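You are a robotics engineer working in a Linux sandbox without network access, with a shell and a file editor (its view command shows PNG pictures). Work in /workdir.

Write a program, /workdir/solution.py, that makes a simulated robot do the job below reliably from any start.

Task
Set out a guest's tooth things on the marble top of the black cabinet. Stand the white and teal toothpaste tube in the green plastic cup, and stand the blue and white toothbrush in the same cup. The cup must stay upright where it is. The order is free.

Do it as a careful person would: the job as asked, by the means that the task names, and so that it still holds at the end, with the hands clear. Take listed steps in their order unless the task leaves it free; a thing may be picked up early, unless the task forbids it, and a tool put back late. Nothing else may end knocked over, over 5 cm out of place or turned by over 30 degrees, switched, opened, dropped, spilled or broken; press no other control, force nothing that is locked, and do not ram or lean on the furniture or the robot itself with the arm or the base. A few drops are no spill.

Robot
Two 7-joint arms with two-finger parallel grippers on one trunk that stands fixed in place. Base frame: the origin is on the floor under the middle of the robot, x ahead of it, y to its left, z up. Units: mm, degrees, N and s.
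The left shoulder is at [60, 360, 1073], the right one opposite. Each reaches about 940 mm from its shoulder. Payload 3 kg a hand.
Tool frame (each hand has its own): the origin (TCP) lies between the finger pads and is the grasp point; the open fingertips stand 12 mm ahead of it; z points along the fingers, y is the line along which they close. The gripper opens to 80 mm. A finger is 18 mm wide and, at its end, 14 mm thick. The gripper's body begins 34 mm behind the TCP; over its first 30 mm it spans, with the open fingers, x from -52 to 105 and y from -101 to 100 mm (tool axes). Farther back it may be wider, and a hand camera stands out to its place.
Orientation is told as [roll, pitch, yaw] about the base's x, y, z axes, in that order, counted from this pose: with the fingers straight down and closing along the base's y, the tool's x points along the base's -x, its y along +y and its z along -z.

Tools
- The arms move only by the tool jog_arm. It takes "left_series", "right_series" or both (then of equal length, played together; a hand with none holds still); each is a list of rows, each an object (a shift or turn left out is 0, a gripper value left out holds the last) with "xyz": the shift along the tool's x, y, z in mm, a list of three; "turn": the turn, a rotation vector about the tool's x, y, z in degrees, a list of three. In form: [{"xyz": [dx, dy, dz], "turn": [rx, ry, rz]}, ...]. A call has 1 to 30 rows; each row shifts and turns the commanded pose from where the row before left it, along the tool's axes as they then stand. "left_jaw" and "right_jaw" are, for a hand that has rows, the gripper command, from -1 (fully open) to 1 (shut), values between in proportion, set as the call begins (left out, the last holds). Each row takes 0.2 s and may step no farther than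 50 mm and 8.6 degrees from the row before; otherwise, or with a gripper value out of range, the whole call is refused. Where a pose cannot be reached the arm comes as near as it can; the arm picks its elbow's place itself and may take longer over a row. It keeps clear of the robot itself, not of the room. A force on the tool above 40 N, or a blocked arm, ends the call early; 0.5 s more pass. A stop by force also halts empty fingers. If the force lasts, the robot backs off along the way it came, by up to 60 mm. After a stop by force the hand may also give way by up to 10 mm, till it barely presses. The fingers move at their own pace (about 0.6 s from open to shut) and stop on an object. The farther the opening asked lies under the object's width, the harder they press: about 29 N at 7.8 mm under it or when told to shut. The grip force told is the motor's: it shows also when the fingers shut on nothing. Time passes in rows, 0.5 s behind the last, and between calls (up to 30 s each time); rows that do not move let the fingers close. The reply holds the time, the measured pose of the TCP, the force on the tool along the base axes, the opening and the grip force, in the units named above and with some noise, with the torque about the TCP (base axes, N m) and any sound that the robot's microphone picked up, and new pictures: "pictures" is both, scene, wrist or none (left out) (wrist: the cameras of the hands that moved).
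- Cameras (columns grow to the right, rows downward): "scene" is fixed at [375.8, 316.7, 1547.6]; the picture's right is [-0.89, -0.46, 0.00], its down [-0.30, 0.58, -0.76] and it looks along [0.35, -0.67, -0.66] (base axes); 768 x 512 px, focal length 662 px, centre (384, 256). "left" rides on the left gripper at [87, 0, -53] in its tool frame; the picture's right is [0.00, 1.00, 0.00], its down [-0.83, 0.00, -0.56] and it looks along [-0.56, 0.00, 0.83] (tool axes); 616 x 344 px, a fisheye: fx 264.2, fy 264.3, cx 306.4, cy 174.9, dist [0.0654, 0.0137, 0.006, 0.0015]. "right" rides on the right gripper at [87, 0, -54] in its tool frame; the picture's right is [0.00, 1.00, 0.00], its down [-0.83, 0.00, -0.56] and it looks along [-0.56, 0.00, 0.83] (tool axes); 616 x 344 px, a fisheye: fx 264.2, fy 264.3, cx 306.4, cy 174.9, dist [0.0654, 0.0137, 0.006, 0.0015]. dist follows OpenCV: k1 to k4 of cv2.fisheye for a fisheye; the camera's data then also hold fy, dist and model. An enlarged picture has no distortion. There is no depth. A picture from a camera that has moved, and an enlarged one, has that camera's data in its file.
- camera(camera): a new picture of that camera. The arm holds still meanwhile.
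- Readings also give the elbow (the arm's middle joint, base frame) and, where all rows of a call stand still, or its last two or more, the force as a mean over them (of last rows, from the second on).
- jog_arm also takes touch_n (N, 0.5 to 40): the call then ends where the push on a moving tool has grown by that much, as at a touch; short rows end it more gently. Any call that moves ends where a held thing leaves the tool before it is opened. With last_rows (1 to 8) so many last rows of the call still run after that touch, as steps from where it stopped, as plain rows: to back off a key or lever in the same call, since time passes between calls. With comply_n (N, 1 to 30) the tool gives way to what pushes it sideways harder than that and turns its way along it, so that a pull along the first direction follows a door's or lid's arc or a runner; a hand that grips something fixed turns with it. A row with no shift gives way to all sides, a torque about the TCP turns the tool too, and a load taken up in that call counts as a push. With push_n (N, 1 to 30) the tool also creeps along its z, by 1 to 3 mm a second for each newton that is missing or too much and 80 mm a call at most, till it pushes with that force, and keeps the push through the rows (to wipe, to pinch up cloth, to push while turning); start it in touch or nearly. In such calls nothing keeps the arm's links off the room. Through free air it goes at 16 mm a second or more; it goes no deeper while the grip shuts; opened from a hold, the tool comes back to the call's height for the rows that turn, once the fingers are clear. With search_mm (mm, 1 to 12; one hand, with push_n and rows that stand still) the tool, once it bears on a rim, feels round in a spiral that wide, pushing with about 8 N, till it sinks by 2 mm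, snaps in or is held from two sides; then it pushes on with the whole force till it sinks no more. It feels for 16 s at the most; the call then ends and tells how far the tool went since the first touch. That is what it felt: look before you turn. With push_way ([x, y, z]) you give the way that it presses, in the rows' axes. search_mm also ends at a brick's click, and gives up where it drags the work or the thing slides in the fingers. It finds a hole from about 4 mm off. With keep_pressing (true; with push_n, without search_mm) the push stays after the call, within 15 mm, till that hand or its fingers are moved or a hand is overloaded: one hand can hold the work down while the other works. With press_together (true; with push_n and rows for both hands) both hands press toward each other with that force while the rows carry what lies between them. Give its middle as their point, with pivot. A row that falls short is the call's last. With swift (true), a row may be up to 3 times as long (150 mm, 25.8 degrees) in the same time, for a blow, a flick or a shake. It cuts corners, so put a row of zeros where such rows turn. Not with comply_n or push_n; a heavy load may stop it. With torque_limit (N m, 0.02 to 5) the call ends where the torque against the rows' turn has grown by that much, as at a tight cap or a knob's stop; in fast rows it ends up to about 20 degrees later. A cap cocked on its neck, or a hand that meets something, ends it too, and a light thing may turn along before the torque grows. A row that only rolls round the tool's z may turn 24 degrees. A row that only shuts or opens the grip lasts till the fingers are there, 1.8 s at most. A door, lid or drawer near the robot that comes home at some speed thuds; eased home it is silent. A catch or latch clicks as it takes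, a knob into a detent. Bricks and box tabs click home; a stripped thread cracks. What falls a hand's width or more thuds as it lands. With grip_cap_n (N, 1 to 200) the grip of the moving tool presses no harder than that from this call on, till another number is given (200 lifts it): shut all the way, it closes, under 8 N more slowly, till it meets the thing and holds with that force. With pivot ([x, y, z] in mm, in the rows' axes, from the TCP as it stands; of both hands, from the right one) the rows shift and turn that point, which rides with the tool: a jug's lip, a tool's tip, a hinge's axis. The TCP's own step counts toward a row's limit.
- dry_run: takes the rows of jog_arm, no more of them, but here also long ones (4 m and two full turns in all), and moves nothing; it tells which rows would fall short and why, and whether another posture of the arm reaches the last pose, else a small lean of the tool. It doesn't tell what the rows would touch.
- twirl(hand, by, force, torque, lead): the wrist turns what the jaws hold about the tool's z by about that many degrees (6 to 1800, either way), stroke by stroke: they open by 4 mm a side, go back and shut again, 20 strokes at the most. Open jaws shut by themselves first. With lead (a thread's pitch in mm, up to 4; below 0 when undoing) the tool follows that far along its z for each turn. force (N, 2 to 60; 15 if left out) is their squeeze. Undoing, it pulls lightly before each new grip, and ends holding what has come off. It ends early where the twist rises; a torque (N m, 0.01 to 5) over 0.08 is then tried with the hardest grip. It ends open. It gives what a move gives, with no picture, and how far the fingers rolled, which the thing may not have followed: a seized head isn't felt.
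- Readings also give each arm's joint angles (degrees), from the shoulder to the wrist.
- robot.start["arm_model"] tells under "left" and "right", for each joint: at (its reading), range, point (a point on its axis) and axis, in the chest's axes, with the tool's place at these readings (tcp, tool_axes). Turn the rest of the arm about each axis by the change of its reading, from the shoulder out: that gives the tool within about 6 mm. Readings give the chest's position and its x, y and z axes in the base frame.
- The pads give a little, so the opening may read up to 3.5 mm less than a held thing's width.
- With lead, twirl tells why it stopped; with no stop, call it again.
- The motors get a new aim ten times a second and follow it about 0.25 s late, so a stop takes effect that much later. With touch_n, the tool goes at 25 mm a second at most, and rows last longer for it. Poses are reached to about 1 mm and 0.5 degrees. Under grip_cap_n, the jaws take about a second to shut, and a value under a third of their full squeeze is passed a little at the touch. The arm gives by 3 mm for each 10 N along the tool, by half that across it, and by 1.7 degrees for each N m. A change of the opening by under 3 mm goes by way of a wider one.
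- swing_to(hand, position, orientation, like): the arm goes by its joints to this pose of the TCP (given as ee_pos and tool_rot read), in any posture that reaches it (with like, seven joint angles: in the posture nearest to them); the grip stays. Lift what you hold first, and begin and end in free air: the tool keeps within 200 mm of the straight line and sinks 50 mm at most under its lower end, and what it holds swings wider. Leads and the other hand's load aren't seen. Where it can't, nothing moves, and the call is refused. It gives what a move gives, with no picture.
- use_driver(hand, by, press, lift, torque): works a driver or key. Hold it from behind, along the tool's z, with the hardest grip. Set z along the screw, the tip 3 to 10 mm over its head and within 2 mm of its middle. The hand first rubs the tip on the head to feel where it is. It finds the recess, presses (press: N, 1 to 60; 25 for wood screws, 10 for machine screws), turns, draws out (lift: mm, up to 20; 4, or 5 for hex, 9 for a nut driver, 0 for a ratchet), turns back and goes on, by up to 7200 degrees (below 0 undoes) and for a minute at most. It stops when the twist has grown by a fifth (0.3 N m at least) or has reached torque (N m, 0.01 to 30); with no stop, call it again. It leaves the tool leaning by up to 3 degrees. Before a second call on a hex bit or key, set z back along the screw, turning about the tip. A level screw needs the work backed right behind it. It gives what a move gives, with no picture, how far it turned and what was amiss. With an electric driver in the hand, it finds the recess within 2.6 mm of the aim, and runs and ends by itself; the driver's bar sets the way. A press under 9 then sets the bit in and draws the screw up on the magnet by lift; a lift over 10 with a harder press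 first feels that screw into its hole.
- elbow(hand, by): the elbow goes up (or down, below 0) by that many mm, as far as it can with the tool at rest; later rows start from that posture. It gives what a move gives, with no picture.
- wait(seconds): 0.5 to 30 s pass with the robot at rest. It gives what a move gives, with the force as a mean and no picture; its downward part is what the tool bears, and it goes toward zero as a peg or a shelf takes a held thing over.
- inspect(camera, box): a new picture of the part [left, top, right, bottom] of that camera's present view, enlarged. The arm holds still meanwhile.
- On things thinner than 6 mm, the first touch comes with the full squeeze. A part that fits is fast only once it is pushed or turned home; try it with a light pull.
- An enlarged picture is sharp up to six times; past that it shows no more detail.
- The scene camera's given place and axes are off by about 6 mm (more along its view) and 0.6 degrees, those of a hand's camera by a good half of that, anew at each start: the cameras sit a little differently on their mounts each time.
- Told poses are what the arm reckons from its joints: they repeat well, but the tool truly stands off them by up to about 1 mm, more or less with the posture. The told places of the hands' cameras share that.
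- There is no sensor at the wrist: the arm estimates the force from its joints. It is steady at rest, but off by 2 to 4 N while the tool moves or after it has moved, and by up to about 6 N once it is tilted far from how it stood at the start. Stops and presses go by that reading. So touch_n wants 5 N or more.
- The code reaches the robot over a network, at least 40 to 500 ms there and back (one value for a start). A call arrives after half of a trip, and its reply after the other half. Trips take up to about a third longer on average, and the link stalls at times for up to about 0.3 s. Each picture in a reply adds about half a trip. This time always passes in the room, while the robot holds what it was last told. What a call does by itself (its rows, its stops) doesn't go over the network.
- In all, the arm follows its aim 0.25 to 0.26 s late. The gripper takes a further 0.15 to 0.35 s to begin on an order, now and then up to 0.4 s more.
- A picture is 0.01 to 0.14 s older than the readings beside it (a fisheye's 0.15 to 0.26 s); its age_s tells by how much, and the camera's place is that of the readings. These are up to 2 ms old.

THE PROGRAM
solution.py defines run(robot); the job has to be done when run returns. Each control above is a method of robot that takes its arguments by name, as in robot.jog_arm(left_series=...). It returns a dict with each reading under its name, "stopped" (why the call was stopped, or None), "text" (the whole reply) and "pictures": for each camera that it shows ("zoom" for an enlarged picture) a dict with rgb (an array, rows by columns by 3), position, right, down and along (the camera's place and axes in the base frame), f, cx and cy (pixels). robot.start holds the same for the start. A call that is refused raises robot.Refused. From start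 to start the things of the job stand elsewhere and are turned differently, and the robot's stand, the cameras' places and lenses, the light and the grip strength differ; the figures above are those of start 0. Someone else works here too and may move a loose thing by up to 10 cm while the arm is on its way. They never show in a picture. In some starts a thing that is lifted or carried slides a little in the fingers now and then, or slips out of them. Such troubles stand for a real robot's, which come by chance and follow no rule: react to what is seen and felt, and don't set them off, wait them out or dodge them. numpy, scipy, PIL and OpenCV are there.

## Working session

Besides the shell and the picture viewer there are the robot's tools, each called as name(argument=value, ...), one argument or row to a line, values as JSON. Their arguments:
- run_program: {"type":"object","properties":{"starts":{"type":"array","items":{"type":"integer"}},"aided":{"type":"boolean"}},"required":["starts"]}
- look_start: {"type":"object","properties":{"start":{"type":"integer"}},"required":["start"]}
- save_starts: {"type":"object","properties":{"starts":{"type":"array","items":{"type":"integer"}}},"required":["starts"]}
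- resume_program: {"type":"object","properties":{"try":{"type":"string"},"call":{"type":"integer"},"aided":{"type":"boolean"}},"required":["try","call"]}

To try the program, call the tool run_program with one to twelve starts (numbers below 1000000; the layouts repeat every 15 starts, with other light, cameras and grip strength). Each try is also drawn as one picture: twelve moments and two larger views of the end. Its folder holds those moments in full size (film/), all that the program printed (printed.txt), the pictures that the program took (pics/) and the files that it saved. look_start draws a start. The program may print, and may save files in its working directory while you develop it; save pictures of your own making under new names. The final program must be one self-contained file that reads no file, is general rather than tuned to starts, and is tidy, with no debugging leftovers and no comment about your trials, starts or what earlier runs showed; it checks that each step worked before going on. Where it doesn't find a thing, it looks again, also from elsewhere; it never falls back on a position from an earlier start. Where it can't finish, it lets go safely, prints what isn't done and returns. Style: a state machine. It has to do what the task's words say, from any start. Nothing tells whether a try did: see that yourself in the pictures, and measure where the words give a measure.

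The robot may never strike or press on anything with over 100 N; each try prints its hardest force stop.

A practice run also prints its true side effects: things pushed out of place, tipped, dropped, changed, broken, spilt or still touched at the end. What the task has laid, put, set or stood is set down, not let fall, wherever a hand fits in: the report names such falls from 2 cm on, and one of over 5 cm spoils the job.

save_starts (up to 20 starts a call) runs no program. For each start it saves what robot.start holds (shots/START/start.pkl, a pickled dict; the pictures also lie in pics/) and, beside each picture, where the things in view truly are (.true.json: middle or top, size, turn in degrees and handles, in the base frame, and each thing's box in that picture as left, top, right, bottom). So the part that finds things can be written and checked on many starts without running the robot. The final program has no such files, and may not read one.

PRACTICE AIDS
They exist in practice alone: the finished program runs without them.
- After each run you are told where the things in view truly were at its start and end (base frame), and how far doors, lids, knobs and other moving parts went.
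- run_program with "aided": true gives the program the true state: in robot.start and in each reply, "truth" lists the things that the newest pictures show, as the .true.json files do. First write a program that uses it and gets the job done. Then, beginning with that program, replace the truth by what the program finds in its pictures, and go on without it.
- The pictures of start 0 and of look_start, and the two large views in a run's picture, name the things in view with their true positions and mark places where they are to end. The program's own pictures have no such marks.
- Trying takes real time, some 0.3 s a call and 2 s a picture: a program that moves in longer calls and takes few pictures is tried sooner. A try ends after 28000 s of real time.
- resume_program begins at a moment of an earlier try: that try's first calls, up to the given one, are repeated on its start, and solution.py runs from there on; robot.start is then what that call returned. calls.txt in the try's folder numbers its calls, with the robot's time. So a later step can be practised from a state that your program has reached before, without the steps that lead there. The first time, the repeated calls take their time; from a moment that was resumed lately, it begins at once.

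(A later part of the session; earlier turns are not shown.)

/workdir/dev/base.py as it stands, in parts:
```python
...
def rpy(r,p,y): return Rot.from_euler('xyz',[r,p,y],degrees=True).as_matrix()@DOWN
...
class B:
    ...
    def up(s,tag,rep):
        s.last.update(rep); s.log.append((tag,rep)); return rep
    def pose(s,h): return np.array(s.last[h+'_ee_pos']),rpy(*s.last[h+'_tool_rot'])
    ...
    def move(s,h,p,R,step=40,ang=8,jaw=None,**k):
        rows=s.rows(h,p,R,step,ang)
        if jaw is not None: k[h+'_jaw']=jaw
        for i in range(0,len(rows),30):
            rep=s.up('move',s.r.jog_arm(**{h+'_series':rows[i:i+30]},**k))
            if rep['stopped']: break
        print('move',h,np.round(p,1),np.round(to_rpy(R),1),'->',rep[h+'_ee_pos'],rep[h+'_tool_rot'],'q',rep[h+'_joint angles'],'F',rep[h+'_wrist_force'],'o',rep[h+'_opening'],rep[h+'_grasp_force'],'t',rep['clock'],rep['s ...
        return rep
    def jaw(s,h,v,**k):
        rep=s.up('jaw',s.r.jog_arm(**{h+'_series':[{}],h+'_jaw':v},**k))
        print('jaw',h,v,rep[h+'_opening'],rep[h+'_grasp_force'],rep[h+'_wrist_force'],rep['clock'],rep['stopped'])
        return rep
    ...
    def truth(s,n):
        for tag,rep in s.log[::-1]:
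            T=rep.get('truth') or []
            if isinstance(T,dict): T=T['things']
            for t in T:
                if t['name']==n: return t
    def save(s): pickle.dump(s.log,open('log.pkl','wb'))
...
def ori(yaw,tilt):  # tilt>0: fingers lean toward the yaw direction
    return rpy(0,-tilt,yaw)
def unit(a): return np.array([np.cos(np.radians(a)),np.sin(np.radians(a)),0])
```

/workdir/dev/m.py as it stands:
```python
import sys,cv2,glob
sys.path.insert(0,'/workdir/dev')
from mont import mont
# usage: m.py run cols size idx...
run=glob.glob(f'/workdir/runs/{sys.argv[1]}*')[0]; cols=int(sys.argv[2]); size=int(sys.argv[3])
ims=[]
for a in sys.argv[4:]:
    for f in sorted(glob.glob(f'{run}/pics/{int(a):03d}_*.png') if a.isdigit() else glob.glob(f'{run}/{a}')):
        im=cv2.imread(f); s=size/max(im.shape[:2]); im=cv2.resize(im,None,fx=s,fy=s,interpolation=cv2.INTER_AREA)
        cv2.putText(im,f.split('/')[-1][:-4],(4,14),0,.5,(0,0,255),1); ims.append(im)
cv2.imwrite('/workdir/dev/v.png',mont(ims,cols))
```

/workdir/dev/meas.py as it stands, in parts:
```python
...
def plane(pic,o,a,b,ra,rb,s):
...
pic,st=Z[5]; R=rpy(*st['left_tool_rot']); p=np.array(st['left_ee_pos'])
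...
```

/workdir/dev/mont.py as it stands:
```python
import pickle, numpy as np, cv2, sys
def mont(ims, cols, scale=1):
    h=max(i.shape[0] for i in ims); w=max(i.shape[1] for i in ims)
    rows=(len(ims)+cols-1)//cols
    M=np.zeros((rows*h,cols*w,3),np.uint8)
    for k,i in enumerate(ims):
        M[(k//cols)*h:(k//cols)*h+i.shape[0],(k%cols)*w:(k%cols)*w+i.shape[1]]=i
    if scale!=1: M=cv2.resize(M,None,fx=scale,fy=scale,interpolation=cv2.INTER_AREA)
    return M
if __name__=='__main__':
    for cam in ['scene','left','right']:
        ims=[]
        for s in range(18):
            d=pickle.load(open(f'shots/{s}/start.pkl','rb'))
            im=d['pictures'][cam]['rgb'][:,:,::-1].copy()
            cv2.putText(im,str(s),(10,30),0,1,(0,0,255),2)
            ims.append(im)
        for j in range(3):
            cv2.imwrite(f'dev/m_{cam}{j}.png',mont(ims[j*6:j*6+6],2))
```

run_program(
  starts=[6],
  aided=true,
)

```text
start 6: the program ran to its end; ended at 84 s after 48 calls; force stops 0; side effects: none; picture: runs/004_start6/film.png
truly, at the start (base frame, mm): toothpaste tube middle [546.0, -221.0, 942.0], turned -70.0 degrees; beaker top [596.0, -77.0, 864.0], turned -86.0 degrees; toothbrush middle [677.0, 137.0, 868.0], turned 45.0 degrees; plastic cup middle [596.0, -77.0, 910.0], turned -86.0 degrees; sponge middle [820.0, -270.0, 876.0]; squeegee middle [870.0, 150.0, 872.0], turned -90.0 degrees
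truly, at the end (base frame, mm): toothpaste tube middle [600.0, -84.0, 946.0], turned 30.0 degrees; beaker top [596.0, -77.0, 864.0], turned -85.0 degrees; toothbrush middle [586.0, -69.0, 959.0], turned -59.0 degrees; plastic cup middle [596.0, -77.0, 910.0], turned -85.0 degrees; sponge middle [820.0, -270.0, 876.0]; squeegee middle [870.0, 150.0, 872.0], turned -90.0 degrees
truly, parts that move: glass spray trigger turns from 0 (shut) to 20 (open) degrees: -0 at the start, -0 to -0 on the way, -0 at the end; top left drawer slides from 0 (shut) to 420 (open) mm: -0 at the start, -0 to -0 on the way, -0 at the end
 986.0] 45.0 8 [977.0, 996.0]
move left [ 661.7  122.3 1022.7] [ 0.  -7.5 18.8] -> [661.3, 121.6, 1024.0] [0.0, -7.4, 18.7] q [21.7, 16.5, 1.1, 105.1, -6.5, 52.9, 45.1] F [0.8, 0.5, -1.2] o 7.2 37.1 t 52.2 None
    toothbrush [635.0, 112.0, 1005.0] 18.0 24 [960.0, 1050.0]
move left [ 623.3   84.5 1050.7] [  0.  -30.   -7.5] -> [623.3, 85.5, 1050.1] [0.1, -30.1, -7.6] q [24.4, 4.8, 1.5, 125.6, -24.8, 22.7, 39.1] F [1.2, 1.4, 0.3] o 7.2 37.4 t 54.1 None
    toothbrush [605.0, 87.0, 1021.0] -8.0 46 [947.0, 1095.0]
move left [ 584.9   46.7 1078.7] [  0.  -52.5 -33.7] -> [585.2, 46.2, 1078.6] [-0.2, -52.3, -33.5] q [24.2, 2.5, -0.4, 137.7, -33.5, -14.4, 26.7] F [-0.1, -0.2, 0.4] o 7.2 37.1 t 56.0 None
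    toothbrush [580.0, 49.0, 1045.0] -34.0 68 [954.0, 1136.0]
move left [ 546.4    8.9 1106.7] [  0. -75. -60.] -> [545.6, 8.3, 1105.8] [0.2, -75.2, -60.1] q [-51.1, 47.5, 87.1, 143.8, -10.9, -28.8, -42.6] F [0.7, -1.1, -1.6] o 7.2 37.0 t 60.8 None
    toothbrush [549.0, 1.0, 1073.0] 119.0 90 [978.0, 1168.0]
move left [ 581.4  -51.8 1106.7] [  0. -75. -60.] -> [582.5, -50.6, 1106.6] [-0.2, -74.7, -60.0] q [-36.0, 47.0, 79.2, 131.4, -7.6, -26.8, -42.8] F [0.3, -0.8, 2.1] o 7.2 36.8 t 63.2 None
    toothbrush [585.0, -57.0, 1073.0] -28.0 90 [978.0, 1168.0]
move left [ 581.4  -51.8 1001.7] [  0. -75. -60.] -> [579.3, -50.6, 1027.9] [-0.2, -74.7, -60.0] q [-33.2, 66.3, 80.4, 132.1, 5.7, -33.1, -72.0] F [0.9, 1.1, 0.5] o 7.2 37.3 t 69.2 None
    toothbrush [582.0, -57.0, 995.0] -22.0 90 [900.0, 1090.0]
    toothpaste tube [601.0, -86.0, 946.0] 30.0 0 [864.0, 1029.0]
    plastic cup [597.0, -79.0, 910.0] -85.0 0 [860.0, 960.0]
move left [581.4 -51.8 987.7] [  0. -75. -60.] -> [576.3, -50.1, 999.9] [-0.1, -74.7, -61.4] q [-32.1, 66.7, 74.8, 132.2, -4.5, -33.1, -64.8] F [1.3, -1.5, -0.1] o 7.2 36.5 t 77.8 None
    toothbrush [579.0, -57.0, 967.0] 11.0 90 [872.0, 1062.0]
    toothpaste tube [600.0, -84.0, 946.0] 30.0 0 [864.0, 1029.0]
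    plastic cup [596.0, -77.0, 910.0] -85.0 0 [860.0, 960.0]
jaw left 0.4 24.1 0.1 [0.7, -1.1, -0.2] 80.6 None
    toothbrush [586.0, -69.0, 959.0] -59.0 82 [863.0, 1054.0]
move left [ 547.6    6.8 1009.8] [  0. -75. -60.] -> [566.3, -33.3, 1003.1] [-1.8, -74.9, -60.3] q [-37.1, 72.0, 80.4, 135.9, 4.1, -32.7, -77.0] F [1.0, -0.9, 0.6] o 24.1 0.0 t 82.1 None
    toothbrush [586.0, -69.0, 959.0] -59.0 82 [863.0, 1054.0]
    toothpaste tube [600.0, -84.0, 946.0] 30.0 0 [864.0, 1029.0]
    plastic cup [596.0, -77.0, 910.0] -85.0 0 [860.0, 960.0]
```

```bash
cd /workdir; grep -v '^left_\|^right_' runs/004_start6/printed.txt | head -34 | cut -c1-260; ls runs/004_start6/pics/*.png | xargs -n1 basename | tr '\n' ' '; python3 dev/m.py 004 3 450 'pics/*zoom.png'
```

```text
move left [ 448.2   99.2 1120. ] [ -0. -25. -50.] -> [447.9, 99.6, 1119.3] [0.0, -25.2, -50.3] q [28.8, -27.3, 3.6, 146.8, 15.3, 37.2, -28.3] F [3.9, 0.8, 0.0] o 80.0 0.2 t 2.2 None
move right [ 546. -221. 1073.] [  0.   0. -70.] -> [545.9, -220.8, 1073.7] [0.0, 0.1, -70.3] q [2.7, -7.4, 12.9, 126.5, 2.0, 60.7, 84.8] F [-0.3, 1.7, 0.2] o 40.1 0.0 t 5.0 None
move right [ 546. -221. 1003.] [  0.   0. -70.] -> [546.6, -220.9, 1002.7] [0.0, 0.1, -69.6] q [2.7, -2.3, 13.1, 132.0, 0.8, 50.2, 84.9] F [0.8, 0.4, 0.6] o 40.1 0.1 t 8.0 None
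jaw right 1 10.6 36.9 [1.1, 0.5, 0.5] 9.7 None
    toothpaste tube [546.0, -221.0, 943.0] -70.0 0 [860.0, 1025.0]
move right [ 546. -221. 1128.] [  0.   0. -70.] -> [545.1, -221.0, 1128.6] [0.0, 0.1, -70.0] q [2.7, -9.8, 12.5, 120.9, 2.3, 68.7, 84.2] F [0.8, 0.8, -2.8] o 10.6 36.7 t 12.0 None
    toothpaste tube [545.0, -221.0, 1068.0] -70.0 0 [986.0, 1151.0]
move right [ 599.5  -83.1 1127. ] [ 0.  0. 30.] -> [600.2, -83.3, 1126.3] [-0.2, 0.0, 29.5] q [10.3, 8.9, 18.2, 99.4, -3.1, 72.1, -0.2] F [0.5, 0.2, -1.7] o 10.6 37.0 t 15.5 None
    toothpaste tube [600.0, -85.0, 1066.0] 30.0 1 [983.0, 1149.0]
move right [ 599.5  -83.1 1017. ] [ 0.  0. 30.] -> [599.9, -83.1, 1016.6] [-0.2, 0.1, 30.1] q [10.7, 13.6, 17.6, 109.7, -5.1, 57.4, 0.5] F [1.0, 0.5, -1.8] o 10.6 36.5 t 23.2 None
    toothpaste tube [600.0, -84.0, 956.0] 30.0 1 [873.0, 1039.0]
    plastic cup [596.0, -77.0, 910.0] -85.0 0 [860.0, 960.0]
move right [ 599.5  -83.1 1002. ] [ 0.  0. 30.] -> [600.6, -83.7, 1007.2] [-0.1, 0.1, 30.1] q [10.7, 14.3, 17.5, 110.2, -5.3, 56.3, 0.6] F [0.9, 0.7, 0.7] o 10.6 36.9 t 26.4 stopped in row 12 (right hand): the force on the tool changed by as much as was asked;
    toothpaste tube [601.0, -85.0, 947.0] 30.0 1 [864.0, 1029.0]
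clock: 26.4
jaw right 0.2 31.7 0.1 [1.6, 0.3, 0.2] 27.7 None
    toothpaste tube [601.0, -86.0, 946.0] 30.0 0 [864.0, 1029.0]
move right [ 599.5  -83.1 1087. ] [ 0.  0. 30.] -> [598.5, -83.5, 1087.3] [0.3, 0.0, 30.1] q [10.3, 9.7, 17.9, 104.2, -2.9, 66.6, -0.9] F [1.4, 0.4, -1.2] o 31.7 0.0 t 29.4 None
    toothpaste tube [601.0, -86.0, 946.0] 30.0 0 [864.0, 1029.0]
    plastic cup [597.0, -79.0, 910.0] -85.0 0 [860.0, 960.0]
move right [ 419.8 -224.8 1120. ] [  0. -25.  40.] -> [419.8, -224.7, 1119.5] [0.0, -25.4, 39.8] q [13.3, -44.5, 4.5, 158.4, 18.5, 43.7, -33.6] F [1.2, -0.7, -0.5] o 31.7 0.1 t 32.7 None
move left [ 700.1  160.1 1024.6] [ 0. 15. 45.] -> [700.3, 160.9, 1024.8] [0.1, 14.9, 45.3] q [13.4, 28.7, 0.5, 84.1, 12.9, 75.5, 55.0] F [-0.7, -0.3, 1.1] o 31.5 0.1 t 36.2 None
move left [700.1 160.1 882.6] [ 0. 15. 45.] -> [699.7, 160.4, 882.5] [0.1, 15.1, 44.8] q [13.5, 37.9, 1.1, 90.6, 14.1, 60.2, 51.2] F [-0.2, -0.5, 0.2] o 31.5 0.1 t 39.5 None
move left [700.1 160.1 868.6] [ 0. 15. 45.] -> [700.2, 160.4, 874.4] [0.1, 15.0, 44.8] q [13.5, 38.7, 1.1, 90.6, 14.1, 59.4, 51.0] F [0.9, -0.7, -0.1] o 31.5 0.1 t 42.9 stopped in row 12 (left hand): the force on the tool changed by as much as was asked; the c
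[700.2, 160.3, 874.4] [0.8, -0.7, -0.3]
[700.2, 160.5, 875.6] [1.5, -0.9, -1.2]
jaw left 1 7.2 37.3 [0.3, -1.7, -0.6] 46.9 None
    toothbrush [677.0, 137.0, 868.0] 44.0 7 [859.0, 878.0]
move left [700.1 160.1 994.6] [ 0. 15. 45.] -> [700.7, 159.4, 993.6] [0.1, 15.0, 45.3] q [13.5, 30.2, 0.7, 86.4, 13.1, 71.8, 54.4] F [2.2, 0.1, -1.2] o 7.2 37.0 t 50.2 None
    toothbrush [677.0, 136.0, 986.0] 45.0 8 [977.0, 996.0]
move left [ 661.7  122.3 1022.7] [ 0.  -7.5 18.8] -> [661.3, 121.6, 1024.0] [0.0, -7.4, 18.7] q [21.7, 16.5, 1.1, 105.1, -6.5, 52.9, 45.1] F [0.8, 0.5, -1.2] o 7.2 37.1 t 52.2 None
    toothbrush [635.0, 112.0, 1005.0] 18.0 24 [960.0, 1050.0]
move left [ 623.3   84.5 1050.7] [  0.  -30.   -7.5] -> [623.3, 85.5, 1050.1] [0.1, -30.1, -7.6] q [24.4, 4.8, 1.5, 125.6, -24.8, 22.7, 39.1] F [1.2, 1.4, 0.3] o 7.2 37.4 t 54.1 None
    toothbrush [605.0, 87.0, 1021.0] -8.0 46 [947.0, 1095.0]
000_left.png 000_right.png 000_scene.png 003_right.png 005_zoom.png 011_right.png 012_zoom.png 013_left.png 015_zoom.png 022_left.png 023_zoom.png 027_left.png 028_zoom.png 035_right.png 036_zoom.png 046_left.png 047_right.png 048_zoom.png 054_right.png 055_zoom.png 059_right.png 060_zoom.png 061_left.png 
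```

View /workdir/dev/v.png

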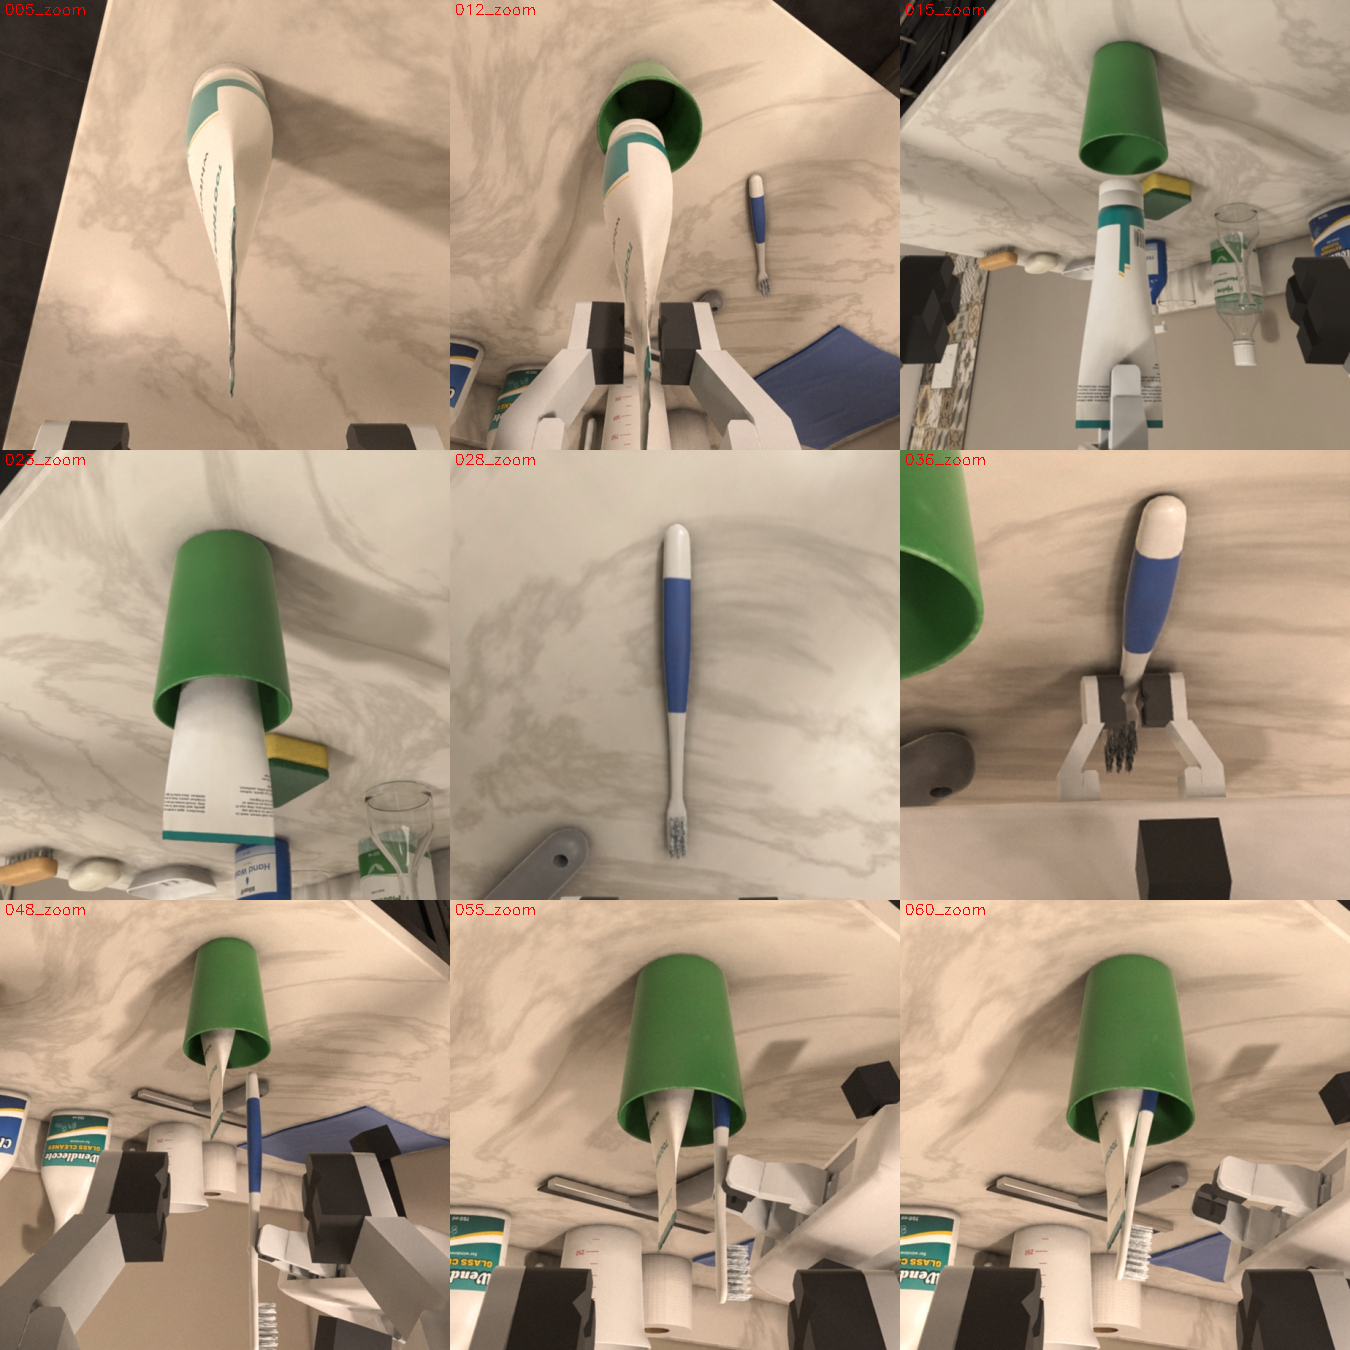

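```bash
cd /workdir; cat > dev/kin.py <<'E'
import sys; sys.path.insert(0,'dev')
from base import *
def skew(a): return np.array([[0,-a[2],a[1]],[a[2],0,-a[0]],[-a[1],a[0],0]])
class Arm:
    def __init__(s,start,h):
        m=start['arm_model'][h]; c=np.array(start['chest position'])
        s.q0=np.radians(m['at']); s.lim=np.radians(m['range']); s.pt=np.array(m['point'])+c
        s.ax=np.array(m['axis']); s.ax/=np.linalg.norm(s.ax,axis=1)[:,None]
        s.tcp=np.array(m['tcp'])+c; s.R0=np.array(m['tool_axes']).T
    def fk(s,q):
        R=np.eye(3);t=np.zeros(3);P=[];A=[]
        for i in range(7):
            p=R@s.pt[i]+t; P.append(p); A.append(R@s.ax[i])
            R=R@Rot.from_rotvec(s.ax[i]*(q[i]-s.q0[i])).as_matrix(); t=p-R@s.pt[i]
        return R@s.tcp+t,R@s.R0,np.array(P),np.array(A)
    def ik(s,q,p,R):
        for _ in range(6):
            a,b,P,A=s.fk(q); J=np.r_[np.cross(A,a-P).T/1000,A.T]
            e=np.r_[(p-a)/1000,Rot.from_matrix(R@b.T).as_rotvec()]
            q=q+J.T@np.linalg.solve(J@J.T+1e-5*np.eye(6),e)
        return q
if __name__=='__main__':
  for run in sys.argv[1:]:
    L=pickle.load(open(run+'/log.pkl','rb')); st=L[0][1]; arms={h:Arm(st,h) for h in('left','right')}; last=dict(st)
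    for t,r in L[1:]:
        if t=='move':
            for h in arms:
                p0=np.array(last[h+'_ee_pos']);p1=np.array(r[h+'_ee_pos'])
                if np.linalg.norm(p1-p0)<30: continue
                R0=rpy(*last[h+'_tool_rot']);R1=rpy(*r[h+'_tool_rot']);w=Rot.from_matrix(R0.T@R1).as_rotvec()
                q=np.radians(last[h+'_joint angles'])
                for k in np.linspace(0,1,15): q=arms[h].ik(q,p0+(p1-p0)*k,R0@Rot.from_rotvec(w*k).as_matrix())
                a,b,_,_=arms[h].fk(np.radians(r[h+'_joint angles']))
                print(h,np.round(np.degrees(q)-r[h+'_joint angles'],1),np.round(a-p1,1))
        if t=='cam':
            for h,pc in r['pictures'].items():
                if h!='scene':
                    R=rpy(*last[h+'_tool_rot']); print('      cam',h,np.round(R.T@(pc['position']-last[h+'_ee_pos']),1),np.round(R.T@pc['along'],3))
        last.update(r)
E
python3 dev/kin.py runs/003* runs/004*
```

```text
right [-0.1  0.   0.1 -0.1  0.   0.  -0. ] [-0.2 -0.4 -0.1]
      cam right [ 88.   -0.5 -53.7] [-0.562 -0.     0.827]
left [ 0.6  0.1 -0.8 -0.2  0.5  0.1 -0.3] [-0.   0.5 -0. ]
      cam left [ 86.   -0.3 -55.8] [-0.563  0.001  0.827]
left [ 0.4 -0.  -0.4 -0.   0.   0.  -0.1] [ 0.2  0.2 -0.2]
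right [-0.9  0.   0.8  0.   0.2  0.1 -0.1] [-0.1  0.6  0.3]
      cam right [ 86.7   0.9 -54. ] [-0.562  0.002  0.827]
      cam right [ 86.7   1.  -54. ] [-0.562  0.002  0.827]
left [ 0.   0.1 -0.1  0.  -0.   0.  -0. ] [-0.3 -0.5  0.7]
right [-0.1  0.  -0.   0.  -0.   0.  -0. ] [-0.1  0.7  0.2]
      cam right [ 86.8   0.9 -54. ] [-0.563  0.003  0.827]
right [-0.   0.   0.1 -0.  -0.   0.   0. ] [ 0.2 -0.5  0.2]
right [-0.1  0.   0.  -0.1  0.1  0.  -0.1] [-0.1  0.1 -0.3]
right [-0.   0.  -0.   0.1 -0.  -0.  -0.1] [-0.1  0.7  0.6]
      cam right [ 85.5   0.3 -54.1] [-0.561  0.     0.828]
      cam left [ 85.8   0.1 -53.8] [-0.562 -0.001  0.827]
right [-0.2  0.   0.2  0.  -0.   0.1  0. ] [0.3 0.1 0.5]
right [-0.1  0.   0.1 -0.  -0.   0.  -0. ] [ 0.1 -0.3 -0. ]
      cam left [ 85.8   0.  -53.8] [-0.562 -0.001  0.827]
right [-0.2 -0.1  0.2  0.1  0.2  0.  -0.1] [0.3 0.4 0.4]
left [-0.3 -0.   0.4  0.  -0.2 -0.1  0.1] [-0.3  0.2 -0.2]
      cam left [ 85.1   1.2 -53. ] [-0.562 -0.     0.827]
left [ 0.   0.  -0.1  0.   0.  -0.  -0.1] [-0.  -0.8  0.4]
      cam right [ 85.6  -0.1 -53.1] [-0.563 -0.     0.827]
left [-0.   0.1 -0.  -0.2  0.   0.  -0.1] [-1.  -0.2 -0.6]
left [ 0.   0.  -0.1 -0.  -0.   0.1 -0. ] [ 0.1 -0.4  0.6]
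left [ 0.  -0.  -0.   0.   0.1 -0.  -0.2] [ 0.2  0.3 -0. ]
left [ 8.6  0.1 -9.4 -0.5 -3.5 -0.1  3.4] [ 0.  -0.3  0. ]
left [ 69.  -33.8 -85.9 -10.4 -42.1 -23.3  69. ] [ 0.4 -0.1  0.1]
left [-0.1  0.3  0.3  0.1  0.5  0.1 -0.7] [ 0.2 -0.1  0.4]
      cam left [ 84.3  -0.4 -53. ] [-0.562 -0.001  0.827]
      cam right [ 85.6   0.1 -52.9] [-0.563 -0.     0.827]
left [  3.1 -10.5  -9.7  -0.3 -17.8  -0.4  24.4] [-0.  -0.5  0.3]
      cam right [ 85.6   0.1 -52.9] [-0.563 -0.     0.827]
      cam right [ 85.8  -0.2 -53. ] [-0.562 -0.     0.827]
      cam left [ 84.1  -0.  -53. ] [-0.561 -0.     0.828]
```

```bash
cd /workdir
cat > dev/meas2.py <<'E'
import sys; sys.path.insert(0,'dev')
from base import *
import cv2
from mont import mont
def zooms(run):
    L=pickle.load(open(run+'/log.pkl','rb')); Z=[];last={}
    for t,r in L:
        last.update(r)
        if t=='zoom': Z.append((r['pictures']['zoom'],dict(last)))
    return Z
exec(open('dev/meas.py').read().split('def plane')[1].split('a=np.radians')[0].join(['def plane','']))
Z=zooms('runs/004_start6'); Z0=zooms('runs/003_start0')
def side(pic,o,h,w=40):
    o=np.array(o,float); d=o-pic['position']; a=np.cross(d,[0,0,1]); a/=np.linalg.norm(a)
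    print(np.round(d), np.degrees(np.arctan2(-d[2],np.hypot(*d[:2]))))
    return plane(pic,o,a,np.array([0,0,-1.]),(-w,w),(-h,30),4)
ims=[side(Z[2][0],[600,-85,983.5],180,50),side(Z[2][0],[596,-77,860],180,50),side(Z0[0][0],[788,-465,860],180,50),side(Z[6][0],[585,-57,978],180,50)]
cv2.imwrite('dev/v.png',mont(ims,4))
E
python3 dev/meas2.py
```

```text
[ 216. -262. -148.] 23.585947813731813
[ 212. -254. -272.] 39.39420407763707
[ 237.  -64. -324.] 52.88547094050754
[ 242.  231. -153.] 24.58052407048805
```

View /workdir/dev/v.png

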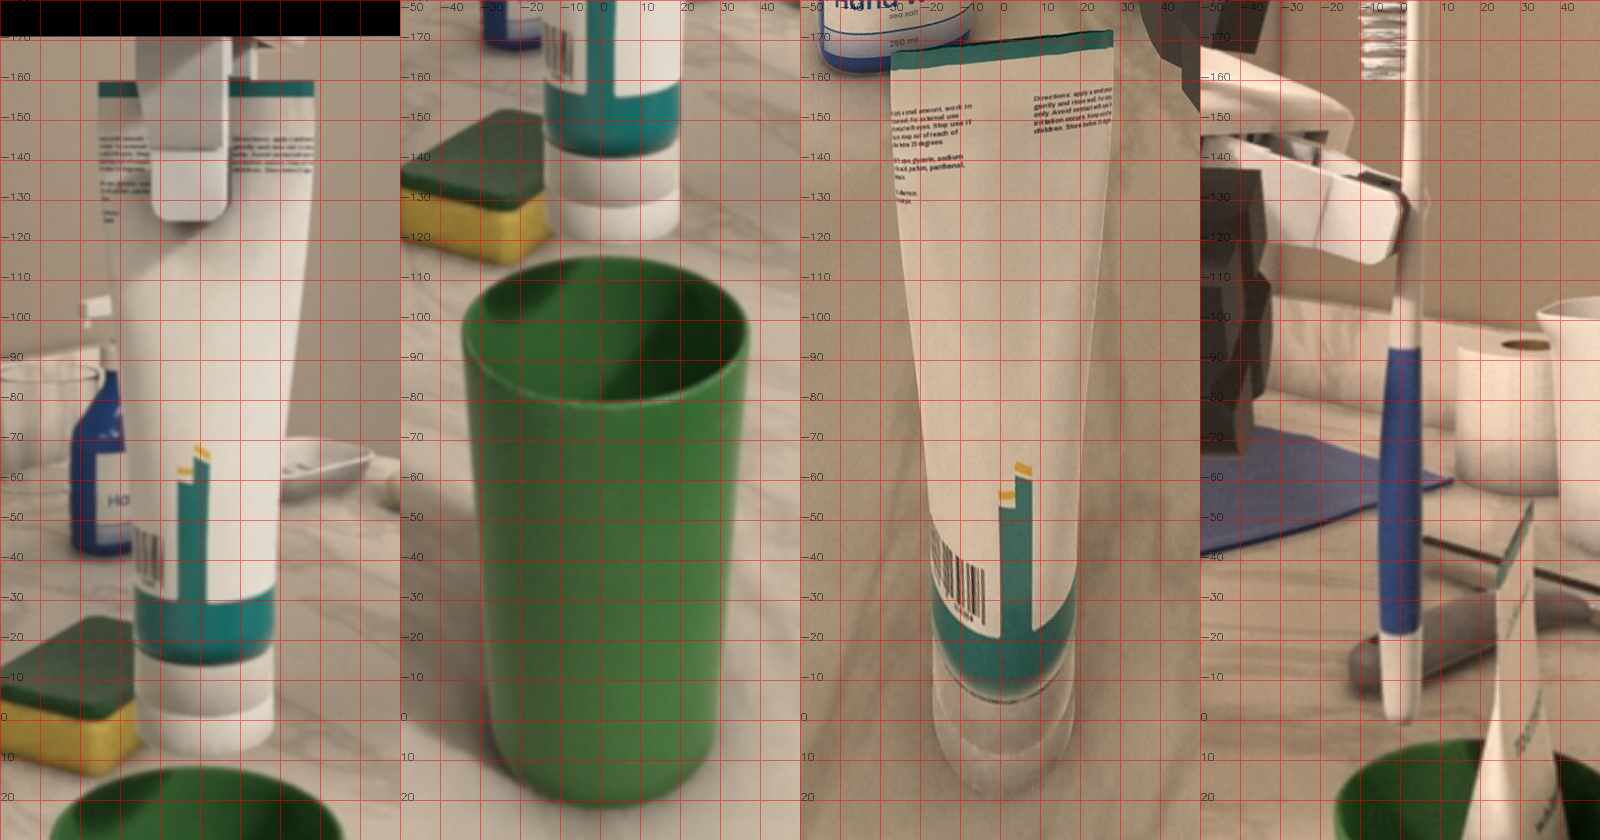

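```bash
cd /workdir
cat dev/base.py - > solution.py <<'E'
def run(robot):
    b=B(robot)
    import builtins
    Z=np.array([0,0,1.])
    N={'t':'toothpaste tube','b':'toothbrush','c':'plastic cup'}
    def tr(tag,h,n):
        t=b.truth(N[n]); p,R=b.pose(h); print('@',tag,n,t['centre'],t['yaw'],t['tilt'],'rel',np.round(R.T@(t['centre']-p)),'o',b.last[h+'_opening'],b.last[h+'_grasp_force'],'cup',b.truth(N['c'])['centre'],b.last['clock'],b.last['stopped'],[l for l in b.last['text'].split('\n') if 'sound' in l or 'heard' in l])
    try:
        tube=b.truth(N['t'])
        T=np.array(tube['centre']); T[2]=1000; y=tube['yaw']
        b.move('right',T+Z*70,ori(y,0),jaw=0); tr('hover','right','t')
        tube=b.truth(N['t']); T=np.array(tube['centre']); T[2]=1000; y=tube['yaw']
        b.move('right',T+Z*70,ori(y,0),jaw=0)
        b.move('right',T,ori(y,0),step=15); tr('down','right','t')
        b.jaw('right',1); tr('grip','right','t')
        b.move('right',T+Z*125,ori(y,0),step=20); tr('lift','right','t')
        az=-90
        C=np.array(b.truth(N['c'])['centre']); C[2]=860
        P=C+unit(az)*7+Z*(140+4)
        b.move('right',P+Z*120,ori(0,0)); tr('carry','right','t')
        C=np.array(b.truth(N['c'])['centre']); C[2]=860
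        P=C+unit(az)*7+Z*(140+4)
        b.move('right',P+Z*120,ori(0,0)); tr('carry','right','t')
        if b.last['right_opening']>2:
            b.move('right',P+Z*10,ori(0,0),step=5,touch_n=6); tr('lower','right','t')
            rep=b.move('right',P-Z*5,ori(0,0),step=1,touch_n=5); tr('touch','right','t')
        b.jaw('right',0.2)
        b.move('right',P+Z*80,ori(0,0),step=20); tr('done','right','t')
        b.move('right',[450,-350,1150],ori(0,0))
        for k in range(2):
            br=b.truth(N['b'])
            y=br['yaw']; G=np.array(br['centre'])+unit(y)*35; G[2]=864.5
            R=ori(y,0); tcp=G-R[:,2]*8
            b.move('left',tcp+Z*(150-80*k),R,jaw=0.2); tr('hover','left','b')
        b.move('left',tcp+Z*8,R,step=25); tr('down','left','b')
        b.move('left',tcp-Z*6,R,step=1,touch_n=5)
        rep=b.up('m',robot.jog_arm(left_series=[dict(xyz=(R.T@Z*.5).tolist())])); print(b.last['left_ee_pos'],b.last['left_wrist_force'])
        b.jaw('left',1); tr('grip','left','b')
        b.move('left',tcp+Z*120,R,step=20); tr('lift','left','b')
        C=np.array(b.truth(N['c'])['centre']); C[2]=860
        R2=ori(az,90); P=C-unit(az)*19+Z*(4+130)-R2[:,2]*8
        S=P+Z*115-unit(az)*70
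        b.move('left',(tcp+Z*120)*.3+S*.7,ori(az,10)); tr('turn','left','b')
        b.move('left',S,R2); tr('tilt','left','b')
        b.move('left',P+Z*115,R2,step=20); tr('over','left','b')
        if b.last['left_opening']>2:
            b.move('left',P+Z*10,R2,step=5,touch_n=6); tr('lower','left','b')
            b.move('left',P-Z*4,R2,step=1,touch_n=5); tr('touch','left','b')
            b.jaw('left',0.4)
            b.move('left',P-R2[:,2]*70,R2,step=10); tr('done','left','b')
    finally:
        b.save()
        print('.'*3000)
E
sed -i "s/print('.'\*3000)/print(' '*3000)/" solution.py
```

```text
(no output)
```

run_program(
  starts=[21,36,51,66,81,96],
  aided=true,
)

```text
start 21: the program ran to its end; ended at 52 s after 22 calls; force stops 0; side effects: none; picture: runs/005_start21/film.png
truly, at the start (base frame, mm): toothpaste tube middle [546.0, -221.0, 942.0], turned -70.0 degrees; beaker top [596.0, -77.0, 864.0], turned -86.0 degrees; toothbrush middle [677.0, 137.0, 868.0], turned 45.0 degrees; plastic cup middle [596.0, -77.0, 910.0], turned -86.0 degrees; sponge middle [820.0, -270.0, 876.0]
truly, at the end (base frame, mm): toothpaste tube middle [597.0, -84.0, 946.0], turned 0.0 degrees; beaker top [596.0, -77.0, 864.0], turned -85.0 degrees; toothbrush middle [637.0, 127.0, 868.0], turned 2.0 degrees; plastic cup middle [596.0, -77.0, 910.0], turned -85.0 degrees; sponge middle [820.0, -270.0, 876.0]; squeegee middle [870.0, 150.0, 872.0], turned -90.0 degrees
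truly, parts that move: top left drawer slides from 0 (shut) to 420 (open) mm: -0 at the start, -0 to -0 on the way, -0 at the end

start 36: the program ran to its end; ended at 43 s after 22 calls; force stops 0; side effects: none; picture: runs/005_start36/film.png
truly, at the start (base frame, mm): toothpaste tube middle [546.0, -221.0, 942.0], turned -70.0 degrees; beaker top [596.0, -77.0, 864.0], turned -86.0 degrees; toothbrush middle [677.0, 137.0, 868.0], turned 45.0 degrees; plastic cup middle [596.0, -77.0, 910.0], turned -86.0 degrees; squeegee middle [870.0, 150.0, 872.0], turned -90.0 degrees; sponge middle [820.0, -270.0, 876.0]
truly, at the end (base frame, mm): toothpaste tube middle [596.0, -83.0, 946.0], turned 0.0 degrees; beaker top [596.0, -77.0, 864.0], turned -85.0 degrees; toothbrush middle [727.0, 151.0, 868.0], turned 46.0 degrees; plastic cup middle [596.0, -77.0, 910.0], turned -85.0 degrees; sponge middle [820.0, -270.0, 876.0]; squeegee middle [870.0, 150.0, 872.0], turned -90.0 degrees
truly, parts that move: top left drawer slides from 0 (shut) to 420 (open) mm: -0 at the start, -0 to -0 on the way, -0 at the end

start 51: the program ran to its end; ended at 55 s after 24 calls; force stops 0; side effects: none; picture: runs/005_start51/film.png
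truly, at the start (base frame, mm): toothpaste tube middle [546.0, -221.0, 942.0], turned -70.0 degrees; beaker top [596.0, -77.0, 864.0], turned -86.0 degrees; toothbrush middle [677.0, 137.0, 868.0], turned 45.0 degrees; plastic cup middle [596.0, -77.0, 910.0], turned -86.0 degrees; sponge middle [820.0, -270.0, 876.0]; squeegee middle [870.0, 150.0, 872.0], turned -90.0 degrees
truly, at the end (base frame, mm): toothpaste tube middle [546.0, -225.0, 942.0], turned -69.0 degrees; beaker top [596.0, -77.0, 864.0], turned -86.0 degrees; toothbrush middle [595.0, -95.0, 950.0], turned -91.0 degrees; plastic cup middle [596.0, -77.0, 910.0], turned -86.0 degrees; squeegee middle [870.0, 150.0, 872.0], turned -90.0 degrees; sponge middle [820.0, -270.0, 876.0]
truly, parts that move: top left drawer slides from 0 (shut) to 420 (open) mm: -0 at the start, -0 to -0 on the way, -0 at the end

start 66: the program ran to its end; ended at 45 s after 22 calls; force stops 0; side effects: none; picture: runs/005_start66/film.png
truly, at the start (base frame, mm): toothpaste tube middle [546.0, -221.0, 942.0], turned -70.0 degrees; beaker top [596.0, -77.0, 864.0], turned -86.0 degrees; toothbrush middle [677.0, 137.0, 868.0], turned 45.0 degrees; plastic cup middle [596.0, -77.0, 910.0], turned -86.0 degrees; sponge middle [820.0, -270.0, 876.0]; squeegee middle [870.0, 150.0, 872.0], turned -90.0 degrees
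truly, at the end (base frame, mm): toothpaste tube middle [599.0, -85.0, 946.0], turned 0.0 degrees; beaker top [596.0, -78.0, 864.0], turned -85.0 degrees; toothbrush middle [693.0, 153.0, 868.0], turned 44.0 degrees; plastic cup middle [596.0, -78.0, 910.0], turned -85.0 degrees; sponge middle [820.0, -270.0, 876.0]; squeegee middle [870.0, 150.0, 872.0], turned -90.0 degrees
truly, parts that move: top left drawer slides from 0 (shut) to 420 (open) mm: -0 at the start, -0 to -0 on the way, -0 at the end

start 81: the program ran to its end; ended at 43 s after 22 calls; force stops 0; side effects: none; picture: runs/005_start81/film.png
truly, at the start (base frame, mm): toothpaste tube middle [546.0, -221.0, 942.0], turned -70.0 degrees; beaker top [596.0, -77.0, 864.0], turned -86.0 degrees; toothbrush middle [677.0, 137.0, 868.0], turned 45.0 degrees; plastic cup middle [596.0, -77.0, 910.0], turned -86.0 degrees; squeegee middle [870.0, 150.0, 872.0], turned -90.0 degrees; sponge middle [820.0, -270.0, 876.0]; glass spray trigger middle [1079.0, 40.0, 1085.0], turned to -0.0 degrees (shut 0.0, open 20.0)
truly, at the end (base frame, mm): toothpaste tube middle [597.0, -83.0, 946.0], turned 0.0 degrees; beaker top [596.0, -77.0, 864.0], turned -85.0 degrees; toothbrush middle [635.0, 107.0, 868.0], turned 46.0 degrees; plastic cup middle [596.0, -77.0, 910.0], turned -85.0 degrees; sponge middle [820.0, -270.0, 876.0]; squeegee middle [870.0, 150.0, 872.0], turned -90.0 degrees
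truly, parts that move: glass spray trigger turns from 0 (shut) to 20 (open) degrees: -0 at the start, -0 to -0 on the way, -0 at the end; top left drawer slides from 0 (shut) to 420 (open) mm: -0 at the start, -0 to -0 on the way, -0 at the end

start 96: the program ran to its end; ended at 56 s after 26 calls; force stops 0; side effects: none; picture: runs/005_start96/film.png
truly, at the start (base frame, mm): toothpaste tube middle [546.0, -221.0, 942.0], turned -70.0 degrees; beaker top [596.0, -77.0, 864.0], turned -86.0 degrees; toothbrush middle [677.0, 137.0, 868.0], turned 45.0 degrees; plastic cup middle [596.0, -77.0, 910.0], turned -86.0 degrees
truly, at the end (base frame, mm): toothpaste tube middle [597.0, -83.0, 946.0], turned 0.0 degrees; beaker top [596.0, -77.0, 864.0], turned -86.0 degrees; toothbrush middle [570.0, -68.0, 953.0], turned -152.0 degrees; plastic cup middle [596.0, -77.0, 910.0], turned -86.0 degrees; squeegee middle [870.0, 150.0, 872.0], turned -90.0 degrees; sponge middle [820.0, -270.0, 876.0]
truly, parts that move: top left drawer slides from 0 (shut) to 420 (open) mm: -0 at the start, -0 to -0 on the way, -0 at the end
```

```bash
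cd /workdir; for s in 21 36 51 66 81 96; do echo == $s; grep '^@\|^\[' runs/005_start$s/printed.txt | grep -v 'hover t\|down t\|carry t\|lower t\|done t\|over b' | sed 's/\.0\b//g; s/the force on the tool changed.*/touch/; s/cup \[596, -77, 910\]//' | cut -c1-230; done | awk '!/tilt b.* o 0 /' | head -70
```

```text
== 21
@ grip t [546, -221, 943] -70 0 rel [-1.  0. 56.] o 11.6 33  6.9 None []
@ lift t [546, -221, 1068] -70 0 rel [-0. -1. 57.] o 11.6 33.1  9.2 None []
@ touch t [596, -84, 947] 0 1 rel [-0. -1. 56.] o 11.4 33.1  22.9 stopped in row 15 (right hand): touch
@ down b [677, 137, 868] 45 0 rel [35. -0. 12.] o 32.2 0.1  34.7 None []
[702, 161.9, 872.3] [-3.7, 1.2, 0.2]
@ grip b [677, 137, 868] 45 0 rel [35. -0.  4.] o 7.2 33.4  41.6 None []
@ lift b [676, 137, 989] 45 4 rel [36. -0.  4.] o 7.5 32.7  44 None []
@ turn b [637, 127, 868] 2 0 rel [ 48.  16. 166.] o 0 24.5  47.1 stopped in row 11 (left hand): the held thing left the tool; the commanded pose is now the measured one ['heard: thud']
== 36
@ grip t [546, -221, 942] -70 0 rel [ 0.  0. 58.] o 11.3 34.6  6 None []
@ lift t [545, -221, 1068] -70 0 rel [ 0. -0. 58.] o 11.3 33.7  8 None []
@ touch t [597, -83, 947] 0 0 rel [-1.  0. 57.] o 11.3 34.2  19.7 stopped in row 15 (right hand): touch
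@ down b [728, 151, 868] 46 2 rel [-11. -26.  13.] o 31.7 0  29.1 None []
[701.8, 161.7, 881.4] [-1.3, 0.6, -0.4]
@ grip b [727, 151, 868] 46 0 rel [-10. -25.  13.] o 0 26  33 None []
@ lift b [727, 151, 868] 46 0 rel [-10. -26. 124.] o 0 26.9  34.8 None []
@ turn b [727, 151, 868] 46 0 rel [123.  98. 188.] o 0 26.7  38.8 None []
== 51
@ grip t [546, -221, 943] -70 0 rel [ 0.  1. 57.] o 11.4 36.2  7 None []
@ lift t [546, -225, 942] -69 0 rel [ -3.  -1. 176.] o 0 28.4  9.4 stopped in row 7 (right hand): the held thing left the tool; the commanded pose is now the measured one []
@ down b [677, 137, 868] 45 0 rel [35.  0. 11.] o 31.6 0.1  25.4 None []
[702.2, 161.6, 872.3] [1.1, 0.2, 1]
@ grip b [677, 137, 868] 46 1 rel [34.  0.  4.] o 7.3 35.5  30.8 None []
@ lift b [677, 137, 989] 45 1 rel [35.  0.  4.] o 7.6 35.9  33.1 None []
@ turn b [627, 96, 1064] -89 10 rel [34. -0.  4.] o 7.6 36.3  37.3 None []
@ tilt b [595, 16, 1075] 1 90 rel [35. -0.  4.] o 7.6 36.1  40.4 None []
@ lower b [596, -54, 968] 176 90 rel [37. -1.  3.] o 7.3 36  47.3 None []
@ touch b [596, -54, 959] -39 90 rel [36. -0.  3.] o 7.3 35.8  51.3 stopped in row 16 (left hand): touch
@ done b [595, -95, 950] -91 61 rel [ 43.  -2. 116.] o 24.4 0  55.2 None []
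== 66
@ grip t [546, -221, 943] -70 0 rel [-1.  0. 57.] o 11.3 27.9  6.5 None []
@ lift t [546, -221, 1067] -70 1 rel [-0. -0. 58.] o 11.3 27.9  8.6 None []
@ touch t [598, -84, 947] 0 1 rel [-1. -1. 57.] o 11.3 27.7 cup [596, -78, 910] 20.6 stopped in row 13 (right hand): touch
@ down b [677, 137, 868] 45 0 rel [36. -0. 13.] o 31.5 0 cup [596, -78, 910] 30.7 None []
[701.9, 162.3, 872.4] [-1.5, 0.4, 0.9]
@ grip b [677, 137, 868] 45 0 rel [35. -0.  4.] o 7.5 28.2 cup [596, -78, 910] 35.8 None []
@ lift b [693, 153, 868] 44 11 rel [ 12.   0. 125.] o 0 22.1 cup [596, -78, 910] 37.9 None []
@ turn b [693, 153, 868] 44 11 rel [ 12.   0. 125.] o 0 22.1 cup [596, -78, 910] 38.9 stopped in row 1 (left hand): the held thing left the tool; the commanded pose is now the measured one []
== 81
@ grip t [546, -221, 943] -70 0 rel [-0.  1. 57.] o 11.3 44.9  5.9 None []
@ lift t [546, -221, 1067] -70 1 rel [ 0.  1. 58.] o 11.3 44.7  7.9 None []
@ touch t [596, -84, 947] 0 0 rel [ 0. -0. 57.] o 11.3 45.1  19.8 stopped in row 15 (right hand): touch
@ down b [634, 108, 869] 46 1 rel [87. 11. 18.] o 32.2 1.3  29.2 None []
[703.1, 161.7, 887.7] [-1.4, 0.8, 0.2]
@ grip b [640, 102, 869] 46 54 rel [87.  2. 21.] o 0 34.5  32.6 None []
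@ lift b [635, 107, 868] 46 11 rel [ 86.   8. 122.] o 0 34.6  34.4 None []
@ turn b [635, 107, 868] 46 11 rel [ 79.   7. 195.] o 0 34.7  38.4 None []
== 96
@ grip t [545, -221, 943] -70 0 rel [ 0. -0. 57.] o 11.6 36.2  6.3 None []
@ lift t [546, -221, 1067] -69 1 rel [-0. -0. 58.] o 11.6 35.8  8.4 None []
@ touch t [597, -83, 947] 0 1 rel [-0.  0. 56.] o 11.6 35.9  20.1 stopped in row 14 (right hand): touch
@ down b [677, 137, 868] 45 0 rel [35. -0. 13.] o 31.9 0.1  29.6 None []
[702.3, 161.5, 872.1] [-1, 0.2, 1.9]
@ grip b [677, 137, 869] 45 0 rel [35.  1.  3.] o 7 35.5  34.7 None []
@ lift b [675, 137, 989] 45 1 rel [35.  1.  4.] o 7 35.6  36.8 None []
@ turn b [629, 98, 1065] -90 11 rel [36.  0.  4.] o 7 35.4  40.8 None []
@ tilt b [595, 16, 1074] 116 91 rel [35.  0.  4.] o 7.5 35.9  43.5 None []
@ lower b [596, -54, 968] 118 91 rel [35.  0.  4.] o 7.5 35.4  49.7 None []
@ touch b [596, -54, 959] 121 91 rel [35.  0.  4.] o 7.5 35.7  52.8 stopped in row 12 (left hand): touch
@ done b [570, -68, 953] -152 86 rel [ 42. -26.  89.] o 24.4 0  56 None []
```

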